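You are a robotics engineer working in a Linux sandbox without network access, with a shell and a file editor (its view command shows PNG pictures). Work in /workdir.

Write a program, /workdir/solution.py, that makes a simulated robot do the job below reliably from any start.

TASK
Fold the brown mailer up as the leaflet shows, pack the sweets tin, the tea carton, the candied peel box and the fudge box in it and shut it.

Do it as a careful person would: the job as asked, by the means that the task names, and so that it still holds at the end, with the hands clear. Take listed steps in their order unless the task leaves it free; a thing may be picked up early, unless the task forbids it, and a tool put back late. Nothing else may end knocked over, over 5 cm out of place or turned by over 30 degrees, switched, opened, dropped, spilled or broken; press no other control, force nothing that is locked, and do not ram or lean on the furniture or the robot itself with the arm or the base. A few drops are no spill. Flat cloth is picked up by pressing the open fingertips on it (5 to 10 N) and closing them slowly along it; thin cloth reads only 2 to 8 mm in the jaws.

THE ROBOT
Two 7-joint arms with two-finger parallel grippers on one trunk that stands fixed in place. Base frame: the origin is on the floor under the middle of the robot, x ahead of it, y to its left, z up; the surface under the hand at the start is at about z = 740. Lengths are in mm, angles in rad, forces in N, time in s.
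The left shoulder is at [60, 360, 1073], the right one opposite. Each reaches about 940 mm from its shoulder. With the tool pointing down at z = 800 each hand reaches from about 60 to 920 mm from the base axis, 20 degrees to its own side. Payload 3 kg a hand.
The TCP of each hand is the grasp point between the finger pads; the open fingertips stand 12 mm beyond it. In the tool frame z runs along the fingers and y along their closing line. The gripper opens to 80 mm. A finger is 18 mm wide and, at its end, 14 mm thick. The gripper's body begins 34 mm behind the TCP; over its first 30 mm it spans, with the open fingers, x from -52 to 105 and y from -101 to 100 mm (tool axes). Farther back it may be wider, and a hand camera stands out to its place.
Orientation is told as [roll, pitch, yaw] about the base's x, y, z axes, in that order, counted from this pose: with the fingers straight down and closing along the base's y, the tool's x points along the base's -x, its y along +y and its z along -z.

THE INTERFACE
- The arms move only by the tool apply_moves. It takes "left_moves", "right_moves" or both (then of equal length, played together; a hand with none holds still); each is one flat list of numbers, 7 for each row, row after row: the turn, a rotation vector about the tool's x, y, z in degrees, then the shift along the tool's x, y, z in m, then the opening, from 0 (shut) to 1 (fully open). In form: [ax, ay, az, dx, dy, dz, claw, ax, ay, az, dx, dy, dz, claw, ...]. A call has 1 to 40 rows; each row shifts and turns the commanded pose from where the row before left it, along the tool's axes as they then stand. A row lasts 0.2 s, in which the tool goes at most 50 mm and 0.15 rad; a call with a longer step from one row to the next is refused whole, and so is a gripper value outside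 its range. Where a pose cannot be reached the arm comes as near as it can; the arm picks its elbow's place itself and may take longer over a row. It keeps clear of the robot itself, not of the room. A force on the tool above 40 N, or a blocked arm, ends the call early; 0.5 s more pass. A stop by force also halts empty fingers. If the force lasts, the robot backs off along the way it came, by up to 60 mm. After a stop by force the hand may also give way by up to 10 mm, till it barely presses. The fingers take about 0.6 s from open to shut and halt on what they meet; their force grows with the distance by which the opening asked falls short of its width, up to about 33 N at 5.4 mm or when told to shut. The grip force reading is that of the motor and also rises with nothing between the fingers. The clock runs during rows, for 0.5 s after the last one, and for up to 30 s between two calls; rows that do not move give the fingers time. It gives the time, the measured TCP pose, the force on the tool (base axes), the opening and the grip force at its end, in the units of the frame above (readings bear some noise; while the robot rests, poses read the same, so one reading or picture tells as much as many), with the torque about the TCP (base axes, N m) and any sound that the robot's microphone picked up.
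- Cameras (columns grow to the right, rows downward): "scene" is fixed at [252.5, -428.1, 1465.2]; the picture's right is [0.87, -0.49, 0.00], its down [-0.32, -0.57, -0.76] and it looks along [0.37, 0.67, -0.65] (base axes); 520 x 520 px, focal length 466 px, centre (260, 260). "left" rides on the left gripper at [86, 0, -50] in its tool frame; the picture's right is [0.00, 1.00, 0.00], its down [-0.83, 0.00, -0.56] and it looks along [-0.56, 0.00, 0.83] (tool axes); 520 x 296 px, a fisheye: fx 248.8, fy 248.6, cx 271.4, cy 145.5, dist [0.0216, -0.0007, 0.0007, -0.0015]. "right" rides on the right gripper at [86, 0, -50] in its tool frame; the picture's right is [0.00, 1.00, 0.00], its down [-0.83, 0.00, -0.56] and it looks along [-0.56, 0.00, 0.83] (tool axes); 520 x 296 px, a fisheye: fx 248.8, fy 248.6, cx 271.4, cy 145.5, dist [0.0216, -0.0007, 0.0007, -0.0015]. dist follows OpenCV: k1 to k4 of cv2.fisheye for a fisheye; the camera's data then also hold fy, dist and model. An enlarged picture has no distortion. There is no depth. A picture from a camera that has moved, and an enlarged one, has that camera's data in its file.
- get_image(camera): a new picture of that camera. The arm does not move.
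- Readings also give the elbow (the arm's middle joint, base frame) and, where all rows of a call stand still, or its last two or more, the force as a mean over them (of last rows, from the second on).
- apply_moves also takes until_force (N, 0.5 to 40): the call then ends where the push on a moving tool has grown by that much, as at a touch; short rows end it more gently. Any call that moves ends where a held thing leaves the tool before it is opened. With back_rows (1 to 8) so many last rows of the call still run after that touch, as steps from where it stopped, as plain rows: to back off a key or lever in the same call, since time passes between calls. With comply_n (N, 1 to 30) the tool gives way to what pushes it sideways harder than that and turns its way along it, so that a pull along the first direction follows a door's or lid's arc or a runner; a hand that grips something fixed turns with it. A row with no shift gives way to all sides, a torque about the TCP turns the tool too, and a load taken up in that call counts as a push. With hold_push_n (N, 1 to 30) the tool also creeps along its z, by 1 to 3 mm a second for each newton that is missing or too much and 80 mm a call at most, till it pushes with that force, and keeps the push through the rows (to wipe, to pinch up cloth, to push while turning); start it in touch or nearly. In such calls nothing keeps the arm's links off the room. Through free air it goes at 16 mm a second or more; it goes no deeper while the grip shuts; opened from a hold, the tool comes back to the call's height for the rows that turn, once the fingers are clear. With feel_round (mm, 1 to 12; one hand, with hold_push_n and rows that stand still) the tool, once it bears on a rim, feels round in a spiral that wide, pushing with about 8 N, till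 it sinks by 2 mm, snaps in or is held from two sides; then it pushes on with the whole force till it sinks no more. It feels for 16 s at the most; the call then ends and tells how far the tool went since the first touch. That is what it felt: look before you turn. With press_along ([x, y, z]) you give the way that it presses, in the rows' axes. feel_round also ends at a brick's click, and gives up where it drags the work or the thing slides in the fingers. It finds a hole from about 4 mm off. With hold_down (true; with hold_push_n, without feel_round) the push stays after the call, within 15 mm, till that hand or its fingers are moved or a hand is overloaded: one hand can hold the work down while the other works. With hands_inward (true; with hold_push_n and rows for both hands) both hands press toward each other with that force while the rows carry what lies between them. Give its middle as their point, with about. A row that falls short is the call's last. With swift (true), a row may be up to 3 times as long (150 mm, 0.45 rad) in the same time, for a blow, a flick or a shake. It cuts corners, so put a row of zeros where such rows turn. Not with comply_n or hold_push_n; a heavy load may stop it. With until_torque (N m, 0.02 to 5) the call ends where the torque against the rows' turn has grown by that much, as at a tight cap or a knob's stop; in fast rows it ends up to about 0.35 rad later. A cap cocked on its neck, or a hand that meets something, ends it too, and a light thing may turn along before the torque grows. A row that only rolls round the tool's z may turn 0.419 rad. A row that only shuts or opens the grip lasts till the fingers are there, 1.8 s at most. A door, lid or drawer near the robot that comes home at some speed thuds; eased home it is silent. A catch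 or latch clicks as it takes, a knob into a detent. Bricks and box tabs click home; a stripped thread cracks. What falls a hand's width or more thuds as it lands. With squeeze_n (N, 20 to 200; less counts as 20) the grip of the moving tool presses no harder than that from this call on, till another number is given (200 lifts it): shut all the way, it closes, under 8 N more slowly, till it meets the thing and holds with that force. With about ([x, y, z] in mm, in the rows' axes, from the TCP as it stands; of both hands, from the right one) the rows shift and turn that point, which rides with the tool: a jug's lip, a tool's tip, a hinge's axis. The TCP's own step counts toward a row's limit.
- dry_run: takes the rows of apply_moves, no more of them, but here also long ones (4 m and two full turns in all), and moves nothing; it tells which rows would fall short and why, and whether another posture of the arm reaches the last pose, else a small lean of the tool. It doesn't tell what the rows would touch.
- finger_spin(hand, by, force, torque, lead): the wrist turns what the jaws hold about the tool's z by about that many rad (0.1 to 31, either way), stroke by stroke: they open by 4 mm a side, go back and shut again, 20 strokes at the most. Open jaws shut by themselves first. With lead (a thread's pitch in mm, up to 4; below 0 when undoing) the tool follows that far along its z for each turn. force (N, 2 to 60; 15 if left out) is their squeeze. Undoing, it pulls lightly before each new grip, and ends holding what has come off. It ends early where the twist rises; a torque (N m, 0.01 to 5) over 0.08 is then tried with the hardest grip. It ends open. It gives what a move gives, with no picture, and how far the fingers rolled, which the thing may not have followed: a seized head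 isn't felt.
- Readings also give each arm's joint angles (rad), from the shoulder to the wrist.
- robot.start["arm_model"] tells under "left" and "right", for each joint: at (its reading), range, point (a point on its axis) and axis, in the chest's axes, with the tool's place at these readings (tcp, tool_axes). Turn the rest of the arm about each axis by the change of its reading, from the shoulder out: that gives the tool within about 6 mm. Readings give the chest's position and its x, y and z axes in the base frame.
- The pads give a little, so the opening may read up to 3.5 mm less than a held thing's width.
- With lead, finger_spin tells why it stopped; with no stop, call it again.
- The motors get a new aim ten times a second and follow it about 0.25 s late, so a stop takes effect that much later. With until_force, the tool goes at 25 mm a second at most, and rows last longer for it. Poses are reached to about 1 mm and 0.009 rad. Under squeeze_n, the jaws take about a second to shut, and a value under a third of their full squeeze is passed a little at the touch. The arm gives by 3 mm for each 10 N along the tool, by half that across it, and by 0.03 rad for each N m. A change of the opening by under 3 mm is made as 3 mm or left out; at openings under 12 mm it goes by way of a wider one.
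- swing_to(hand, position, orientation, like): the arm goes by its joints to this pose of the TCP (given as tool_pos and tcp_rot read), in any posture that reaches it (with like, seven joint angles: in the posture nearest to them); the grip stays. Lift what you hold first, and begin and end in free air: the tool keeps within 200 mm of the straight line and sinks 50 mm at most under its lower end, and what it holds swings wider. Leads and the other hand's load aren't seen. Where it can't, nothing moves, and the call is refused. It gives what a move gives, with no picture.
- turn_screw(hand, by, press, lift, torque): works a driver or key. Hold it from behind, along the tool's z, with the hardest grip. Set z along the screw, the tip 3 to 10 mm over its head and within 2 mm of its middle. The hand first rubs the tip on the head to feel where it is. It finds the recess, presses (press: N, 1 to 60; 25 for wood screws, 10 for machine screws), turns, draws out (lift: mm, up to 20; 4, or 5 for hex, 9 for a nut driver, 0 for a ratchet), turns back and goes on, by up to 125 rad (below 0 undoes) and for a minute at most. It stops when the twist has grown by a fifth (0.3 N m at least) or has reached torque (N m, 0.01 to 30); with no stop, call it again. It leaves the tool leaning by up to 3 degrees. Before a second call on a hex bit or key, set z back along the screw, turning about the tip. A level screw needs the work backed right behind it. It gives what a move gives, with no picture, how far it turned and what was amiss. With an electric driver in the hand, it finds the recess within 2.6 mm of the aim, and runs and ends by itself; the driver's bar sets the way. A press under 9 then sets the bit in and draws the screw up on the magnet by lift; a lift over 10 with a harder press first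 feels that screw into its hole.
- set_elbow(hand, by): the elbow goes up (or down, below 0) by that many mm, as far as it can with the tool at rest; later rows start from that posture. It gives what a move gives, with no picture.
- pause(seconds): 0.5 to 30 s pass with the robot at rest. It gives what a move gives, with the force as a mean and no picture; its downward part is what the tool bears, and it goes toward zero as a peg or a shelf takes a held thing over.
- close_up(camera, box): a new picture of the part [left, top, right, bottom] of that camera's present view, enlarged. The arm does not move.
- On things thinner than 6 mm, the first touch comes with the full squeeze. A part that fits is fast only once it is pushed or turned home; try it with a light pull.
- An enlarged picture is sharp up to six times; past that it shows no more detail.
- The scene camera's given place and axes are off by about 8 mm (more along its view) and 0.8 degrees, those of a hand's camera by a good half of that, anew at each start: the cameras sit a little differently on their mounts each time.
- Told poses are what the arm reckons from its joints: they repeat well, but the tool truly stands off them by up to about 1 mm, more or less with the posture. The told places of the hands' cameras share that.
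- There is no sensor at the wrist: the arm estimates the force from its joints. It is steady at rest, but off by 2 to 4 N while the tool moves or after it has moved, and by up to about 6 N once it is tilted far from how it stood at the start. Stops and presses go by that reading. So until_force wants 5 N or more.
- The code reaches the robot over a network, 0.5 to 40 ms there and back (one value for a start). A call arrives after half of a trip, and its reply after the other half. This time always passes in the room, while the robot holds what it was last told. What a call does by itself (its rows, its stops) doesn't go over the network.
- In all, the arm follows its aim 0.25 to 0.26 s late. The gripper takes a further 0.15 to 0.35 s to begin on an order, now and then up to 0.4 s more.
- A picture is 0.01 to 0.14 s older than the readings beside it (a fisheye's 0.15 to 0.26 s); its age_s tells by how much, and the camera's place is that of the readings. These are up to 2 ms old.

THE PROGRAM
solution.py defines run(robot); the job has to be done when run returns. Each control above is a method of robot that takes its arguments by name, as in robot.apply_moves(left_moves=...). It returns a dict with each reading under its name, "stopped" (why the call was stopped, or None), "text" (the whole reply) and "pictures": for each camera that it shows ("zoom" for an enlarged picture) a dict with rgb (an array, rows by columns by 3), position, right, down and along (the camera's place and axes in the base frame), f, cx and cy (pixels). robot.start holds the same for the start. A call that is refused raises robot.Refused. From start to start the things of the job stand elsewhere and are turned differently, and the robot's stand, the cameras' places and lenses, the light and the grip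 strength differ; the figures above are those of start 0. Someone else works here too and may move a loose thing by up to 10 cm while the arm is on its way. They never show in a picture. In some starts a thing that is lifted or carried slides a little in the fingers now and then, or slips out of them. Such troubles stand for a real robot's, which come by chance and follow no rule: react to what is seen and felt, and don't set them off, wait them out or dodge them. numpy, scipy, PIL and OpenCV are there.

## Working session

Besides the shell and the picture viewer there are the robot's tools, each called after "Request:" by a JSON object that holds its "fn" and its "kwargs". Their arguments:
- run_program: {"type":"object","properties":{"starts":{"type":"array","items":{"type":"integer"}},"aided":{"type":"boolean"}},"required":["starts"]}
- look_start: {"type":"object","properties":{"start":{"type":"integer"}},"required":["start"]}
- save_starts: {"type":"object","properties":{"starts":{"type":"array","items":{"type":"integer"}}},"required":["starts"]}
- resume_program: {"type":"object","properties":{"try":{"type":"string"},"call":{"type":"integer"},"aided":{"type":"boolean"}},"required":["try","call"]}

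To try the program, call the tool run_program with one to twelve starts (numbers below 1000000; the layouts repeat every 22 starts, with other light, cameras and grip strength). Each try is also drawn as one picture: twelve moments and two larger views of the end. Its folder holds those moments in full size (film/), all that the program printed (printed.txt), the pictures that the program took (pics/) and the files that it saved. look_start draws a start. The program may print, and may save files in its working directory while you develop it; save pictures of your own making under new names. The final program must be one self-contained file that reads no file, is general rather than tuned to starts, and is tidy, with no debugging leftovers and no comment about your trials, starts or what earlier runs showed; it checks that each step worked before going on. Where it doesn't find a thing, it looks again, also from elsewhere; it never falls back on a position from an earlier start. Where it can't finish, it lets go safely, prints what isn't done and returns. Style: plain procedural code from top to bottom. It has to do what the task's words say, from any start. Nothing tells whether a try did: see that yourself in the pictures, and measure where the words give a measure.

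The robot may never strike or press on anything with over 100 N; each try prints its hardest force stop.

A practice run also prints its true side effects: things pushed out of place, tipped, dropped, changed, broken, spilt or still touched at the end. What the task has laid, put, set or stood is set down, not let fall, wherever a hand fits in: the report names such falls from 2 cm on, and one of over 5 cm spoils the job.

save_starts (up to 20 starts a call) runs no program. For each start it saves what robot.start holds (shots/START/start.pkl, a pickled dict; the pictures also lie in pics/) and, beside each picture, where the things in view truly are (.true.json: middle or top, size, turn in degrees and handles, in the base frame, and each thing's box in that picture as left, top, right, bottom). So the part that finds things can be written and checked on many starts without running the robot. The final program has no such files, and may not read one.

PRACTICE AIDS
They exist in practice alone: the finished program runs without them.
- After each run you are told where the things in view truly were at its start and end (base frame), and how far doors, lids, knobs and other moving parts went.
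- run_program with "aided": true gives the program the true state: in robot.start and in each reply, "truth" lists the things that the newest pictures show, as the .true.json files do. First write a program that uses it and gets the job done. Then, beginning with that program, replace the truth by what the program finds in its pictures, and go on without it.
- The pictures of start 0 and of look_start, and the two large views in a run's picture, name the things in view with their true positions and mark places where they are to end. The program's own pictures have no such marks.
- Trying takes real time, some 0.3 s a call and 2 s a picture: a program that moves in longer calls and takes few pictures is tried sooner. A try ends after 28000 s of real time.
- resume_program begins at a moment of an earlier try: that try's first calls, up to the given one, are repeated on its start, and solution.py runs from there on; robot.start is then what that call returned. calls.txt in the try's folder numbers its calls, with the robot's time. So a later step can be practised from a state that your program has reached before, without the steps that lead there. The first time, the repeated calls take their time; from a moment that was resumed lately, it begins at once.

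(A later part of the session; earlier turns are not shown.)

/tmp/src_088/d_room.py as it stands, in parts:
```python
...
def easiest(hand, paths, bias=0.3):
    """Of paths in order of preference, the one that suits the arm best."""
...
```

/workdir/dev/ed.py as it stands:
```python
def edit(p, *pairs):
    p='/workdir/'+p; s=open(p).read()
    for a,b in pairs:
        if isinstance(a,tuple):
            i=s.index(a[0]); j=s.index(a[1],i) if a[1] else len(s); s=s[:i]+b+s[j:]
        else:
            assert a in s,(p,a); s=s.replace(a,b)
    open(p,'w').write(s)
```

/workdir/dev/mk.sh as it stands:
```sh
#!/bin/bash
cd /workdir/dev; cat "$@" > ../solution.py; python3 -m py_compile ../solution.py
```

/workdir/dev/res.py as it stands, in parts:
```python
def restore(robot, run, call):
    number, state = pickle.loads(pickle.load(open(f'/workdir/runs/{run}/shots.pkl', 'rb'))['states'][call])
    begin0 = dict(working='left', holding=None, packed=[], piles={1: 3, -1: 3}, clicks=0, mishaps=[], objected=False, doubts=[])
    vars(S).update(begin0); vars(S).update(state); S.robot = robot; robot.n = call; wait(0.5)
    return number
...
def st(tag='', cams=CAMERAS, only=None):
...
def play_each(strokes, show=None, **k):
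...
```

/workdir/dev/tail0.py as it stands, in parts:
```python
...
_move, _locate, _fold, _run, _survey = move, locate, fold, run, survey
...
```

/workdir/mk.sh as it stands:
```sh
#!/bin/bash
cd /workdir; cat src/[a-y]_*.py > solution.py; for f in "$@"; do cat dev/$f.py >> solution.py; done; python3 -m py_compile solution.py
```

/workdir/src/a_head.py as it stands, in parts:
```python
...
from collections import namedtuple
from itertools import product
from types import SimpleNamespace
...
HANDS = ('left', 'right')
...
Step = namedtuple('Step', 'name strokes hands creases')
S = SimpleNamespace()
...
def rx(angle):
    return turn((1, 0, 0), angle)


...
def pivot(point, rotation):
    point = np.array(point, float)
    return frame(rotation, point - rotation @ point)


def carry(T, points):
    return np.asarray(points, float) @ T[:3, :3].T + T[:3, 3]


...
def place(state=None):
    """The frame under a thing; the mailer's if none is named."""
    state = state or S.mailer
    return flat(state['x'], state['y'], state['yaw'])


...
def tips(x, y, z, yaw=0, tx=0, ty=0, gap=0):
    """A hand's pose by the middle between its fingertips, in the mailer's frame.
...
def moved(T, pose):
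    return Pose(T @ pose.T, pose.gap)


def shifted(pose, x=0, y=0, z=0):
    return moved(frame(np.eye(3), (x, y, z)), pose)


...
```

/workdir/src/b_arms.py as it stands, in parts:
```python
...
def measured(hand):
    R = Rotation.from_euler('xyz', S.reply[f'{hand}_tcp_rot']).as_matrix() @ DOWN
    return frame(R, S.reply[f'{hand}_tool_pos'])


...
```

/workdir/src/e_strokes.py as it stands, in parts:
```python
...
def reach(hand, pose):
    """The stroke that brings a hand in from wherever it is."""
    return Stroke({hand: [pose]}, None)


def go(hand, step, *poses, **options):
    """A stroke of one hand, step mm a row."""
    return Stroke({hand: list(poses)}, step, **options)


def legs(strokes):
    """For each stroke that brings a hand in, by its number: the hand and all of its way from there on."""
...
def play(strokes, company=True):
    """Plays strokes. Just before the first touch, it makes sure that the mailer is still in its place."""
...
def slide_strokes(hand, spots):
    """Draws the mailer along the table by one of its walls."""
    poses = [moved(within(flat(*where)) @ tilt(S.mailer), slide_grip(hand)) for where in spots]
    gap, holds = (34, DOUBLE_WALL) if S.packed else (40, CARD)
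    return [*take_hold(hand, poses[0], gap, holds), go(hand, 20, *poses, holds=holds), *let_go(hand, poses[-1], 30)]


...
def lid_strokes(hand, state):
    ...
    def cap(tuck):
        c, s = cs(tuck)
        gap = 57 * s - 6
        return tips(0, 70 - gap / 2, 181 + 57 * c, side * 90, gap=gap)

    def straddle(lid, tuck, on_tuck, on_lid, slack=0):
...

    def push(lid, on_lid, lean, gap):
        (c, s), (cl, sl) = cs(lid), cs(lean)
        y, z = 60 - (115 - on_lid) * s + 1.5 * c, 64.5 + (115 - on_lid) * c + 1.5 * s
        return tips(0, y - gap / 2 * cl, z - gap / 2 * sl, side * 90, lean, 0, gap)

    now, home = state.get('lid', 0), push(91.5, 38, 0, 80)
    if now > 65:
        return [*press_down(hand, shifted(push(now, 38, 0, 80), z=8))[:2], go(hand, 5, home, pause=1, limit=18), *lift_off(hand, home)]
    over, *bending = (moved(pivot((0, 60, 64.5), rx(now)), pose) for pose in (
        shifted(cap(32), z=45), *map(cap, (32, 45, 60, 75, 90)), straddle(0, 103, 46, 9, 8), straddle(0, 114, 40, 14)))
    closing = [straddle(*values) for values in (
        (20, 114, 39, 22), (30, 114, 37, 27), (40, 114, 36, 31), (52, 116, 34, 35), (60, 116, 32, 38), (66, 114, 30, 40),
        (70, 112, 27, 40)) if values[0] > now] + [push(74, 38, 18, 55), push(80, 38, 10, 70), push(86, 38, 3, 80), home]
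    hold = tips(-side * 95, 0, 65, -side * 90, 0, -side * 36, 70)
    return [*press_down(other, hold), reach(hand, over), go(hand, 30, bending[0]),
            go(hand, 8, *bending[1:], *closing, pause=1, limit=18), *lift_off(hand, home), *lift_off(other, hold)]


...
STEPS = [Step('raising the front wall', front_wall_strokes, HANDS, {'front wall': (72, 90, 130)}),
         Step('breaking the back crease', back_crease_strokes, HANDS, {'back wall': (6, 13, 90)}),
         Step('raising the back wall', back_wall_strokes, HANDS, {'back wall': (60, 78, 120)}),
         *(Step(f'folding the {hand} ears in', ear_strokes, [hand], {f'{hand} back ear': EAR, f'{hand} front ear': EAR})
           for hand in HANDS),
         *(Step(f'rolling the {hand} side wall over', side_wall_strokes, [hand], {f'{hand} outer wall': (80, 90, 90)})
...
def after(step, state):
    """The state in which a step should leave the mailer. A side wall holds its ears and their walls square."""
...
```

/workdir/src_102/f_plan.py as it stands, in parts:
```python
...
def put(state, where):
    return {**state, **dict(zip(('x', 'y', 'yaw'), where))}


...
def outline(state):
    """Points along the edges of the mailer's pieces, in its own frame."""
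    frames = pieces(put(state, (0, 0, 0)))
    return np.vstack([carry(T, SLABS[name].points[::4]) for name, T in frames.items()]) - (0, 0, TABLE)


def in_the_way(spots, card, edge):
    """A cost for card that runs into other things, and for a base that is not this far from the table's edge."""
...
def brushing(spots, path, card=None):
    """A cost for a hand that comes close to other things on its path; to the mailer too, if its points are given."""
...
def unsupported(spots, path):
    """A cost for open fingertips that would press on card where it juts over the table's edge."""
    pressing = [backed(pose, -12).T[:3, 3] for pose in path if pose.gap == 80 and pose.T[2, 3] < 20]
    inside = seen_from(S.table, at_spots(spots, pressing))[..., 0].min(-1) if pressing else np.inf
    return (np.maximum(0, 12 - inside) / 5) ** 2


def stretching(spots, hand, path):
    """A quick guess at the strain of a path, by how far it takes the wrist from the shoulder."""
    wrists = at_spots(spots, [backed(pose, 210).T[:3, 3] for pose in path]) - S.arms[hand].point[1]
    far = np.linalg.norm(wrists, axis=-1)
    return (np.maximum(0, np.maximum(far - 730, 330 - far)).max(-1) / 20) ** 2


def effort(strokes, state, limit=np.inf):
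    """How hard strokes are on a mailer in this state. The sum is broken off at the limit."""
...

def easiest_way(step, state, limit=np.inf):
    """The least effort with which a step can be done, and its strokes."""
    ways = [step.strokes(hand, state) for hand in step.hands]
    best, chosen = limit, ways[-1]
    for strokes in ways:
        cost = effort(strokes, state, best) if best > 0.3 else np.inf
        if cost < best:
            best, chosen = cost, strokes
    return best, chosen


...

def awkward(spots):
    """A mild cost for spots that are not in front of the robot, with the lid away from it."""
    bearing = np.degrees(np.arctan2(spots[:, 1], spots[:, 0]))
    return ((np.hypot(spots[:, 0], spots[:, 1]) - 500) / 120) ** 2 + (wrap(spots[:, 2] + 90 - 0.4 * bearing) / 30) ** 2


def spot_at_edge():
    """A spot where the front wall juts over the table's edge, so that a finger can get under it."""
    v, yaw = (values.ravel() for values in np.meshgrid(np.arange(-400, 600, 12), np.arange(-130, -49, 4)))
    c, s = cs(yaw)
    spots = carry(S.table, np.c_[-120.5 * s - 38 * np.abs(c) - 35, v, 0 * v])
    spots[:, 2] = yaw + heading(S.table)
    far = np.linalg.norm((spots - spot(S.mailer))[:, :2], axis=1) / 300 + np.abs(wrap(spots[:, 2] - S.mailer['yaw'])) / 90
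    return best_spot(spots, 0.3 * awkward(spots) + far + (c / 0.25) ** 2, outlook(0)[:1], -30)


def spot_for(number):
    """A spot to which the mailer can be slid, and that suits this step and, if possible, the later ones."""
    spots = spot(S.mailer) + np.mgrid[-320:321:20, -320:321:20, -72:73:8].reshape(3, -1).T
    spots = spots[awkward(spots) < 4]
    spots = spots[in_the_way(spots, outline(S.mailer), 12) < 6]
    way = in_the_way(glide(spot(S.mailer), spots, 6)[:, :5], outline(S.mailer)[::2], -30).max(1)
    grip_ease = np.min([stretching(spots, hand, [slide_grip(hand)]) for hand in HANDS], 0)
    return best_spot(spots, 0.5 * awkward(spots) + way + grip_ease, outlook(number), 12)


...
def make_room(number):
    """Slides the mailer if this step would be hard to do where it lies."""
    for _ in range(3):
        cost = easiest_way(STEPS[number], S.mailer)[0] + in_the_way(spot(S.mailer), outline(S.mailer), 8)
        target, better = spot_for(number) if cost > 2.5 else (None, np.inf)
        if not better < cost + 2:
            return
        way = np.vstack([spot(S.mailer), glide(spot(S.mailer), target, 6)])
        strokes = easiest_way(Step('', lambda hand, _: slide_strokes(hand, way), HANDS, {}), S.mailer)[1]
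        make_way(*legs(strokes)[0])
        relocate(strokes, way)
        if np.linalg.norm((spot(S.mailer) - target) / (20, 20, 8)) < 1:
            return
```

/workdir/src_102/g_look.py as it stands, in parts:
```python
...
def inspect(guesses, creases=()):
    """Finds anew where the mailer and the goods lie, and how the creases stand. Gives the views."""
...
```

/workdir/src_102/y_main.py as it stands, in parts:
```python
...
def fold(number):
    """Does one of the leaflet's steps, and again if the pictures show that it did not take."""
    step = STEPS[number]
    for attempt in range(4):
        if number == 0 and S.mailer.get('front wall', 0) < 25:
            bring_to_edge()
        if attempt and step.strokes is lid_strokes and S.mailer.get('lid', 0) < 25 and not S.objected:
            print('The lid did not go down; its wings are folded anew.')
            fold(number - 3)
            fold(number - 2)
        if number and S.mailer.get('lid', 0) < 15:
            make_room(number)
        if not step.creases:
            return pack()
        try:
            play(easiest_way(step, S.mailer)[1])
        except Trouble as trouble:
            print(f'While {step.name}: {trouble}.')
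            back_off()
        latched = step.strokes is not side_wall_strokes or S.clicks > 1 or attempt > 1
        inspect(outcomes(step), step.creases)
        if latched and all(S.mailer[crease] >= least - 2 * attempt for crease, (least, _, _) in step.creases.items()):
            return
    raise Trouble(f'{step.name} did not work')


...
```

View /workdir/pics/a.png

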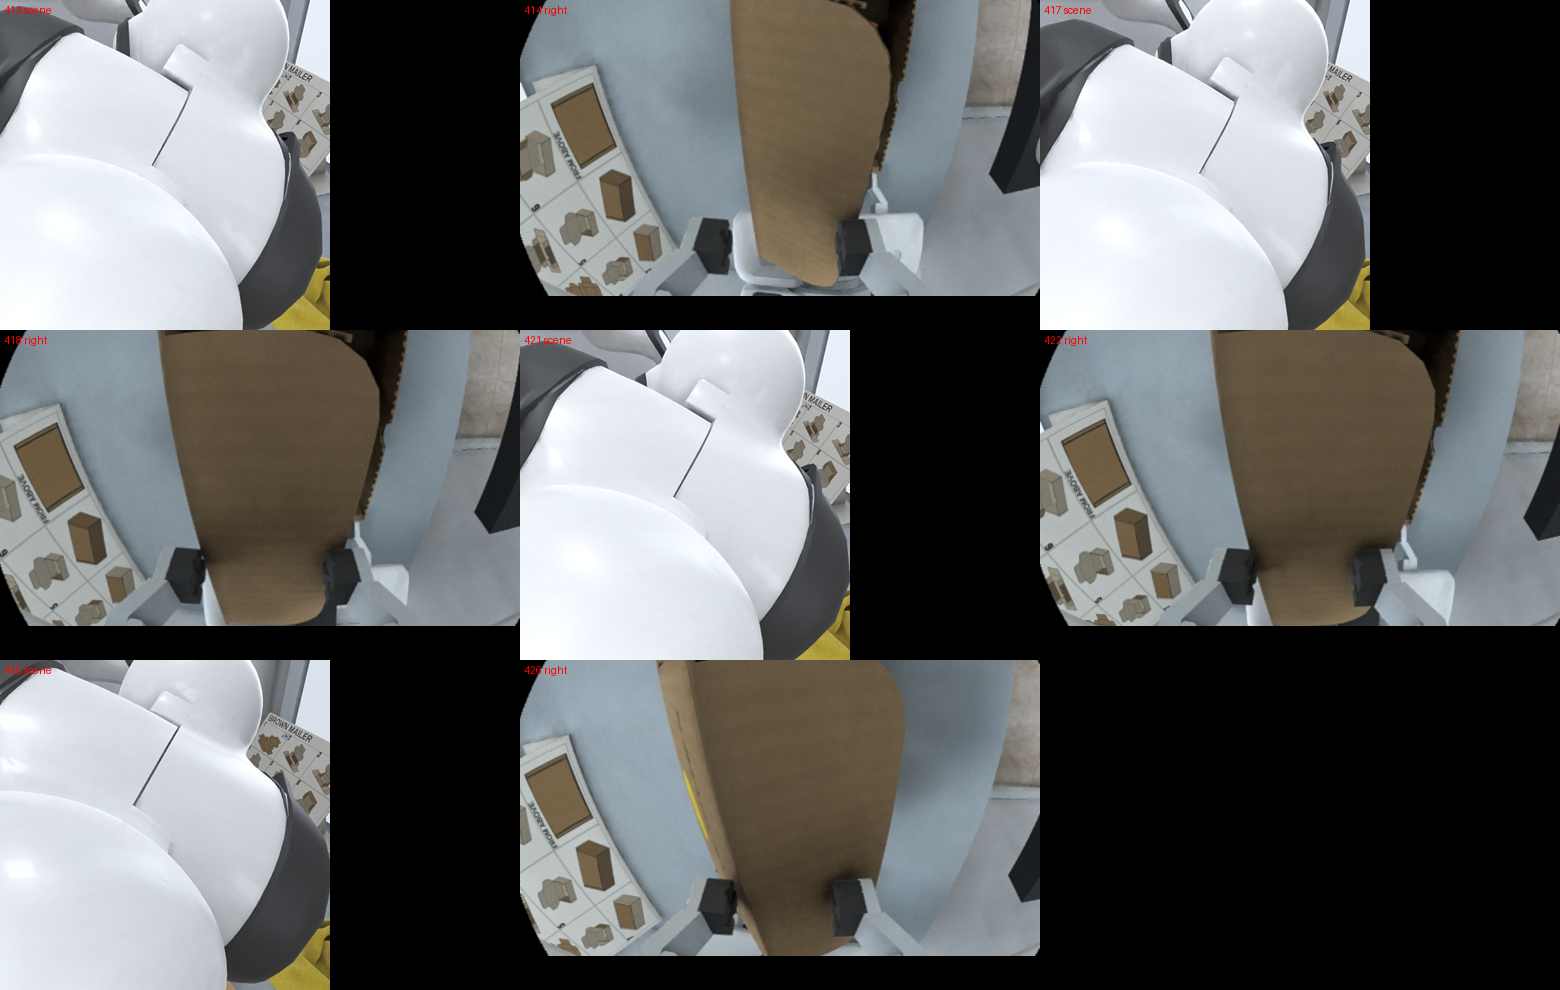

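```bash
cd /workdir; python3 - <<'E'
import sys; sys.path.insert(0,'dev')
from ed import edit
edit('src/e_strokes.py',
("""        gap = 57 * s - 6
        return tips(0, 70 - gap / 2,""","""        gap = 57 * s - 2
        return tips(0, 74 - gap / 2,"""),
("straddle(0, 103, 46, 9, 8)","straddle(0, 103, 46, 9, 12), straddle(0, 108, 43, 13, 8)"),
("*closing, pause=1, limit=18)","*closing, pause=1, limit=16)"),
("go(hand, 5, home, pause=1, limit=18)","go(hand, 5, home, pause=1, limit=16)"))
E
cat > dev/s_lid.py <<'E'

def main(robot):
    if robot.start['clock'] < 1: return _run(robot)
    restore(robot, '102_start25', 396)
    S.aim = {h: measured(h) for h in HANDS}; S.gap = dict(left=80, right=80)
    DX, DY, PRE = 0, 0, 75
    if PRE:
        P = [moved(pivot((0, 60, 64.5), rx(a)), tips(0, 76, 160, -90, -0.6 * a)) for a in range(0, PRE + 1, 5)]
        play_each([reach('left', shifted(P[0], 0, 10, 90)), go('left', 30, shifted(P[0], 0, 10), *P, pause=2), go('left', 30, *P[::-1], shifted(P[0], 0, 10, 90))], show=[])
        inspect([dict(S.mailer, lid=40)], STEPS[11].creases)
    S.mailer = put(S.mailer, (*carry(place(), (DX, DY, 0))[:2], S.mailer['yaw']))
    try: fold(11)
    except Trouble as t: print(t)
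    st('end', only=['lid', 'tuck', 'wing'])
E
./mk.sh tail0 res s_lid
```

```text
(no output)
```

Request:
{"fn": "resume_program", "kwargs": {"try": "102_start25", "call": 396, "aided": true}}

```text
start 25: the program ran to its end; ended at 745 s after 40 calls; force stops 0; side effects: none; picture: runs/108_start25/film.png
truly, at the start (base frame, mm): brown mailer middle [482.0, 257.0, 741.0], turned -78.0 degrees; sweets tin middle [398.0, 614.0, 750.0], turned 36.0 degrees; brown mailer inside top [486.0, 258.0, 743.0], turned -78.0 degrees; tea carton middle [526.0, 606.0, 750.0], turned -81.0 degrees; candied peel box middle [635.0, 611.0, 749.0], turned 126.0 degrees; fudge box middle [610.0, 477.0, 750.0], turned 104.0 degrees; brown mailer left inner wall middle [441.0, 446.0, 741.0], turned to 0.0 degrees (shut 90.0, open 0.0); brown mailer left wall top middle [448.0, 413.0, 741.0], turned to 0.0 degrees (shut 90.0, open 0.0); brown mailer left outer wall middle [456.0, 379.0, 741.0], turned to -0.0 degrees (shut 90.0, open 0.0); brown mailer left front ear middle [370.0, 351.0, 741.0], turned to -0.0 degrees (shut 90.0, open 0.0); holder side middle [421.0, -85.0, 766.0], turned -90.0 degrees; holder side middle [375.0, -85.0, 766.0], turned -90.0 degrees; brown mailer left back ear middle [545.0, 389.0, 741.0], turned to 0.0 degrees (shut 90.0, open 0.0); brown mailer right front ear middle [420.0, 124.0, 741.0], turned to -0.0 degrees (shut 90.0, open 0.0); holder side middle [467.0, -85.0, 766.0], turned -90.0 degrees; brown mailer right inner wall middle [524.0, 67.0, 741.0], turned to 0.0 degrees (shut 90.0, open 0.0)
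truly, at the end (base frame, mm): brown mailer middle [500.0, 241.0, 741.0], turned -96.0 degrees; brown mailer left wall top middle [509.0, 331.0, 805.0], turned to 79.5 degrees (shut 90.0, open 0.0); brown mailer right wall top middle [490.0, 152.0, 805.0], turned to 80.9 degrees (shut 90.0, open 0.0); holder side middle [421.0, -85.0, 766.0], turned -90.0 degrees; holder side middle [467.0, -85.0, 766.0], turned -90.0 degrees; holder side middle [375.0, -85.0, 766.0], turned -90.0 degrees; brown mailer left outer wall middle [509.0, 334.0, 773.0], turned to 89.7 degrees (shut 90.0, open 0.0); brown mailer right outer wall middle [490.0, 148.0, 773.0], turned to 89.6 degrees (shut 90.0, open 0.0); brown mailer left inner wall middle [509.0, 327.0, 775.0], turned to 99.8 degrees (shut 90.0, open 0.0); brown mailer right lid wing middle [491.0, 163.0, 780.0], turned to 96.9 degrees (shut 90.0, open 0.0); brown mailer right inner wall middle [491.0, 155.0, 775.0], turned to 98.4 degrees (shut 90.0, open 0.0); brown mailer lid middle [500.0, 241.0, 803.0], turned to 89.9 degrees (shut 90.0, open 0.0); brown mailer front wall middle [440.0, 248.0, 773.0], turned to 89.2 degrees (shut 90.0, open 0.0); brown mailer back wall middle [558.0, 235.0, 773.0], turned to 91.2 degrees (shut 90.0, open 0.0); napkin middle [672.0, -58.0, 757.0], its own corners [[685.0, -76.0, 740.0], [713.0, -153.0, 768.0], [567.0, -158.0, 741.0], [589.0, 19.0, 741.0]], 32% lying open; napkin holder middle [503.0, -320.0, 747.0], turned -90.0 degrees
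truly, parts that move: brown mailer left inner wall turns from 90 (shut) to 0 (open) degrees: 0 at the start, 0 to 99.8 on the way, 99.8 at the end; brown mailer left wall top turns from 90 (shut) to 0 (open) degrees: 0 at the start, 0 to 79.5 on the way, 79.5 at the end; brown mailer left outer wall turns from 90 (shut) to 0 (open) degrees: -0 at the start, -0 to 90 on the way, 89.7 at the end; brown mailer left front ear turns from 90 (shut) to 0 (open) degrees: -0 at the start, -0 to -0 on the way, -0 at the end; brown mailer left back ear turns from 90 (shut) to 0 (open) degrees: 0 at the start, 0 to 0 on the way, 0 at the end; brown mailer right front ear turns from 90 (shut) to 0 (open) degrees: -0 at the start, -0 to 89.5 on the way, 89.5 at the end; brown mailer right inner wall turns from 90 (shut) to 0 (open) degrees: 0 at the start, 0 to 98.5 on the way, 98.4 at the end; brown mailer left lid wing turns from 90 (shut) to 0 (open) degrees: 96.6 at the start, 96.5 to 96.6 on the way, 96.5 at the end
[410] q0.62 40 47    | off 0.5,1.2,0.6 rw!97
--11@410 [433] q0.71 87 88    | off 0.4,1.0,0.5 rw!97
[end 436] l[-221 -49 230] F[-1 -1 1] o80.0 | r[218 -56 230] F[ 0 -1 1] o80.0 | rw=97 l=90 M(-0.4,-1.0,-0.5) 
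real 113 cpu 7 clock 741.7
```

```bash
cd /workdir; python3 - <<'E'
import sys; sys.path.insert(0,'dev')
from ed import edit
s=open('src/f_plan.py').read()
a=s.index('def easiest_way'); b=s.index('def awkward')
s=s[:a]+'''def rough_effort(step, state, spots):
    """A quick guess at how hard a step is at each of many spots."""
    return np.min([sum(brushing(spots, path) + unsupported(spots, path) + stretching(spots, hand, path)
                       for hand, path in legs(step.strokes(first, state)).values()) for first in step.hands], 0)


def easiest_way(step, state, limit=np.inf):
    """The least effort with which a step can be done, and the hand for it."""
    best, chosen = limit, step.hands[-1]
    for hand in step.hands:
        cost = 6 * S.mishaps.count((step.name, hand))
        cost += effort(step.strokes(hand, state), state, best - cost) if best > 0.3 else np.inf
        if cost < best:
            best, chosen = cost, hand
    return best, chosen


def outlook(number):
    """The steps after this one, each with the state that it will meet."""
    states = accumulate(STEPS[number:], lambda state, step: after(step, state), initial=S.mailer)
    return list(zip(STEPS[number:], states))[1:]


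def best_spot(spots, costs, step, edge, later=()):
    """Of spots with their own costs, the one at which a step is easiest. Later steps count a little."""
    costs = costs + in_the_way(spots, outline(S.mailer), edge)
    rough = costs + rough_effort(step, S.mailer, spots)
    for ahead, state in later:
        kept = np.argsort(rough)[:400]
        spots, costs, rough = spots[kept], costs[kept], rough[kept]
        rough += 0.2 * np.minimum(5, in_the_way(spots, outline(state), edge) + rough_effort(ahead, state, spots))
    best, chosen = np.inf, spots[np.argmin(rough)]
    for tried in range(24):
        i = np.argmin(rough)
        if rough[i] > best - 0.3 or (tried >= 8 and best < 6):
            break
        total = costs[i] + easiest_way(step, put(S.mailer, spots[i]), best - costs[i])[0]
        for ahead, state in later:
            if total < best:
                total += 0.2 * easiest_way(ahead, put(state, spots[i]), 5)[0]
        if total < best - 0.01:
            best, chosen = total, spots[i]
        rough[np.linalg.norm((spots - spots[i]) / (35, 35, 9), axis=1) < 1] = np.inf
    return chosen, best


'''+s[b:]
open('src/f_plan.py','w').write(s)
edit('src/f_plan.py',
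("(c / 0.25) ** 2, outlook(0)[:1], -30)","(c / 0.25) ** 2, STEPS[0], -30)"),
("way + grip_ease, outlook(number), 12)","way + grip_ease, STEPS[number], 12, outlook(number))"),
("""        strokes = easiest_way(Step('', lambda hand, _: slide_strokes(hand, way), HANDS, {}), S.mailer)[1]
""","""        strokes = min((slide_strokes(hand, way) for hand in HANDS), key=lambda strokes: effort(strokes, S.mailer))
"""))
edit('src/a_head.py',("from itertools import product","from itertools import accumulate, product"))
edit('src/y_main.py',("""        try:
            play(easiest_way(step, S.mailer)[1])
        except Trouble as trouble:
            print(f'While {step.name}: {trouble}.')
""","""        hand = easiest_way(step, S.mailer)[1]
        try:
            play(step.strokes(hand, S.mailer))
        except Trouble as trouble:
            print(f'While {step.name}: {trouble}.')
            if isinstance(trouble, NoWay):
                S.mishaps.append((step.name, hand))
"""))
E
./mk.sh tail0; cat dev/fake.py | head -70; time python3 dev/fake.py 0 13 16 2>&1 | tail -30; python3 --version
```

```text
"""Offline stand-in: kinematics only; the pictures of the survey are real, later looks are believed."""
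import sys; args=sys.argv[1:]; sys.argv=sys.argv[:1]; __name__='x'
exec(open('/workdir/dev/p2.py').read())
class Fake:
    class Refused(Exception): pass
    def __init__(s,start): s.start=start; s.r={k:v for k,v in start.items()}; s.n=0; s.t=0; s.worst={}; s.T={}
    def set(s,h,T,q):
        q,shape,e=follow(h,np.array([q]),T,4); s.T[h]=T
        s.r[h+'_joint angles']=q[0].tolist(); s.r[h+'_tool_pos']=(T[:3,3] if e[0]<0.005 else shape.tcp[0]).tolist(); s.r[h+'_tcp_rot']=Rotation.from_matrix(T[:3,:3]@DOWN).as_euler('xyz').tolist()
    def watch(s):
        if 'wall' not in S.layers: return
        keep=S.reply; S.reply=s.r; (a,ra),(b,rb)=arm_now('left'),arm_now('right'); S.reply=keep
        for k,v in (('arms',(np.linalg.norm(a[:,None]-b,axis=2)-ra[:,None]-rb).min()),('wall',(room_gap(a,['wall'])-ra).min()),('tall',min((room_gap(a,['tall'])-ra).min(),(room_gap(b,['tall'])-rb).min()))):
            s.worst[k]=min(s.worst.get(k,999),round(v))
    def out(s,**k): s.n+=1; s.r={**s.r,'stopped':None,'heard':'click click','clock':s.t,**k}; return s.r
    def apply_moves(s,until_force=None,**rows):
        rows={k[:-6]:np.reshape(v,(-1,7)) for k,v in rows.items()}; T={h:S.aim[h].copy() for h in rows}; s.r=dict(s.r)
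        for i in range(len(next(iter(rows.values())))):
            for h,R in rows.items():
                r=R[i]; assert np.linalg.norm(r[3:6])<=0.0501 and np.linalg.norm(r[:3])<=8.6,r
                T[h]=T[h]@frame(Rotation.from_rotvec(r[:3],degrees=True).as_matrix(),r[3:6]*1000); s.set(h,T[h],s.r[h+'_joint angles']); s.r[h+'_opening']=80*r[6]
                if r[6]==0 and getattr(s,'width',0): s.r[h+'_opening']=s.width
            s.t+=0.2; s.watch()
        s.t+=0.6; return s.out()
    def swing_to(s,hand,position,orientation,like):
        s.r=dict(s.r); q0=np.array(s.r[hand+'_joint angles'])
        for q in np.linspace(q0,like,12): s.r[hand+'_joint angles']=q.tolist(); s.watch()
        s.set(hand,frame(Rotation.from_euler('xyz',orientation).as_matrix()@DOWN,position),like); s.t+=2.5; return s.out()
    def pause(s,seconds): s.t+=seconds+0.5; return s.out()
    def get_image(s,camera): return dict(pictures={camera:s.start['pictures'][camera]})
    def close_up(s,camera,box): return dict(pictures={'zoom':s.start['pictures'][camera]})
_perform,_fold,_put_in,_relocate,_draw=perform,fold,put_in,relocate,draw_nearer
def perform(stroke): _perform(stroke._replace(holds=None))
_locate,_find=locate,find_goods
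def fold(k):
    S.robot.worst={}; t=time.time(); print(f' {k}:',end=''); _fold(k); w=S.robot.worst
    print(' '.join(f'{a}={v}' for a,v in w.items() if v<30),end=';',flush=True)
def relocate(st,way):
    v=_relocate(st,way); print(spot(S.mailer).round().astype(int).tolist(),end=''); return v
def put_in(name,hand,*a):
    S.robot.width=GOODS[name][0][1]-1.5; print(f' put {name[:3]} {hand[0]}',end='')
    try: _put_in(name,hand,*a)
    finally: S.robot.width=0
def draw_nearer(name,hand,*a): print(f' draw {name[:3]} {hand[0]}',spot(a[-1])[:2].round().astype(int).tolist(),end=''); _draw(name,hand,*a)
for i in map(int,args):
    locate,find_goods=_locate,_find
    run_=os.path.basename(sorted(glob.glob(f'/workdir/runs/07[2-9]_start{i}')+glob.glob(f'/workdir/runs/09[0-9]_start{i}')+glob.glob(f'/workdir/runs/085_start{i}'))[0]); d=load_run(run_)
    V=views_of(d,d['shots'][:5]); robot=Fake(d['start']); cast=S.cast; begin(robot); S.cast=cast
    S.mailer=search(V[:3],'mailer',flat(0,0,0),((100,1050),(-750,750),6))[0][0]
    S.mailer=fit(V[:3], S.mailer, dict(x=30, y=30, yaw=10), (30, 20, 12, 6, 3), CAMERAS)[0]
    look_round(); S.mailer,q=fit(V,S.mailer,dict(x=10,y=10,yaw=3),(8,5,3,2,2),CAMERAS); S.table=find_table(V); map_room(V)
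    def locate(views,guesses,creases=()): S.mailer=guesses[0]; return 0.7
    def find_goods(*a,**k): map_goods(); return True
    map_uncovered=lambda v: None; held_offset=lambda *a: 0
    print('START',i,end=''); t0=time.time()
    try:
        uncover(V)
        for k in range(len(STEPS)): fold(k)
    except Trouble as t: print('STOPPED',t)
    print(f' calls {robot.n} clock {robot.t:.0f} cpu {time.time()-t0:.0f}')
START 0 0:[407, 96, -90]arms=10; 1:arms=26; 2:; 3:[507, 96, -106]; 4:arms=24; 5:; 6:; 7: put fud l put tea l put swe l put can lwall=13; 8:wall=20; 9:; 10:; 11:arms=15 wall=24; calls 325 clock 603 cpu 33
START 13[442, 171, -153] 0:[382, 163, -131][312, 188, -90]arms=19; 1:arms=8; 2:; 3:[512, 148, -98]; 4:arms=25; 5:; 6:tall=25; 7: put can l put fud l put swe l draw tea l [554, 459] put tea lwall=29; 8:[492, 108, -82]wall=20 tall=29; 9:tall=28; 10:; 11:arms=19; calls 378 clock 691 cpu 43
START 16[590, -348, -165][590, -348, -165] 0:[523, -268, -134]arms=21; 1:[523, -308, -62]; 2:[543, -268, -118]tall=22; 3:; 4:[583, -268, -102]; 5:; 6:; 7: put can r draw tea r [749, -20] put tea r draw fud r [743, -429] put fud r draw swe r [681, -37] put swe larms=26 tall=5; 8:[583, -288, -86]wall=24; 9:[503, -328, -78]tall=9; 10:[603, -228, -110]; 11:arms=24; calls 456 clock 837 cpu 81
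Python 3.13.15
real	2m47.288s
user	2m44.494s
sys	0m2.483s
```

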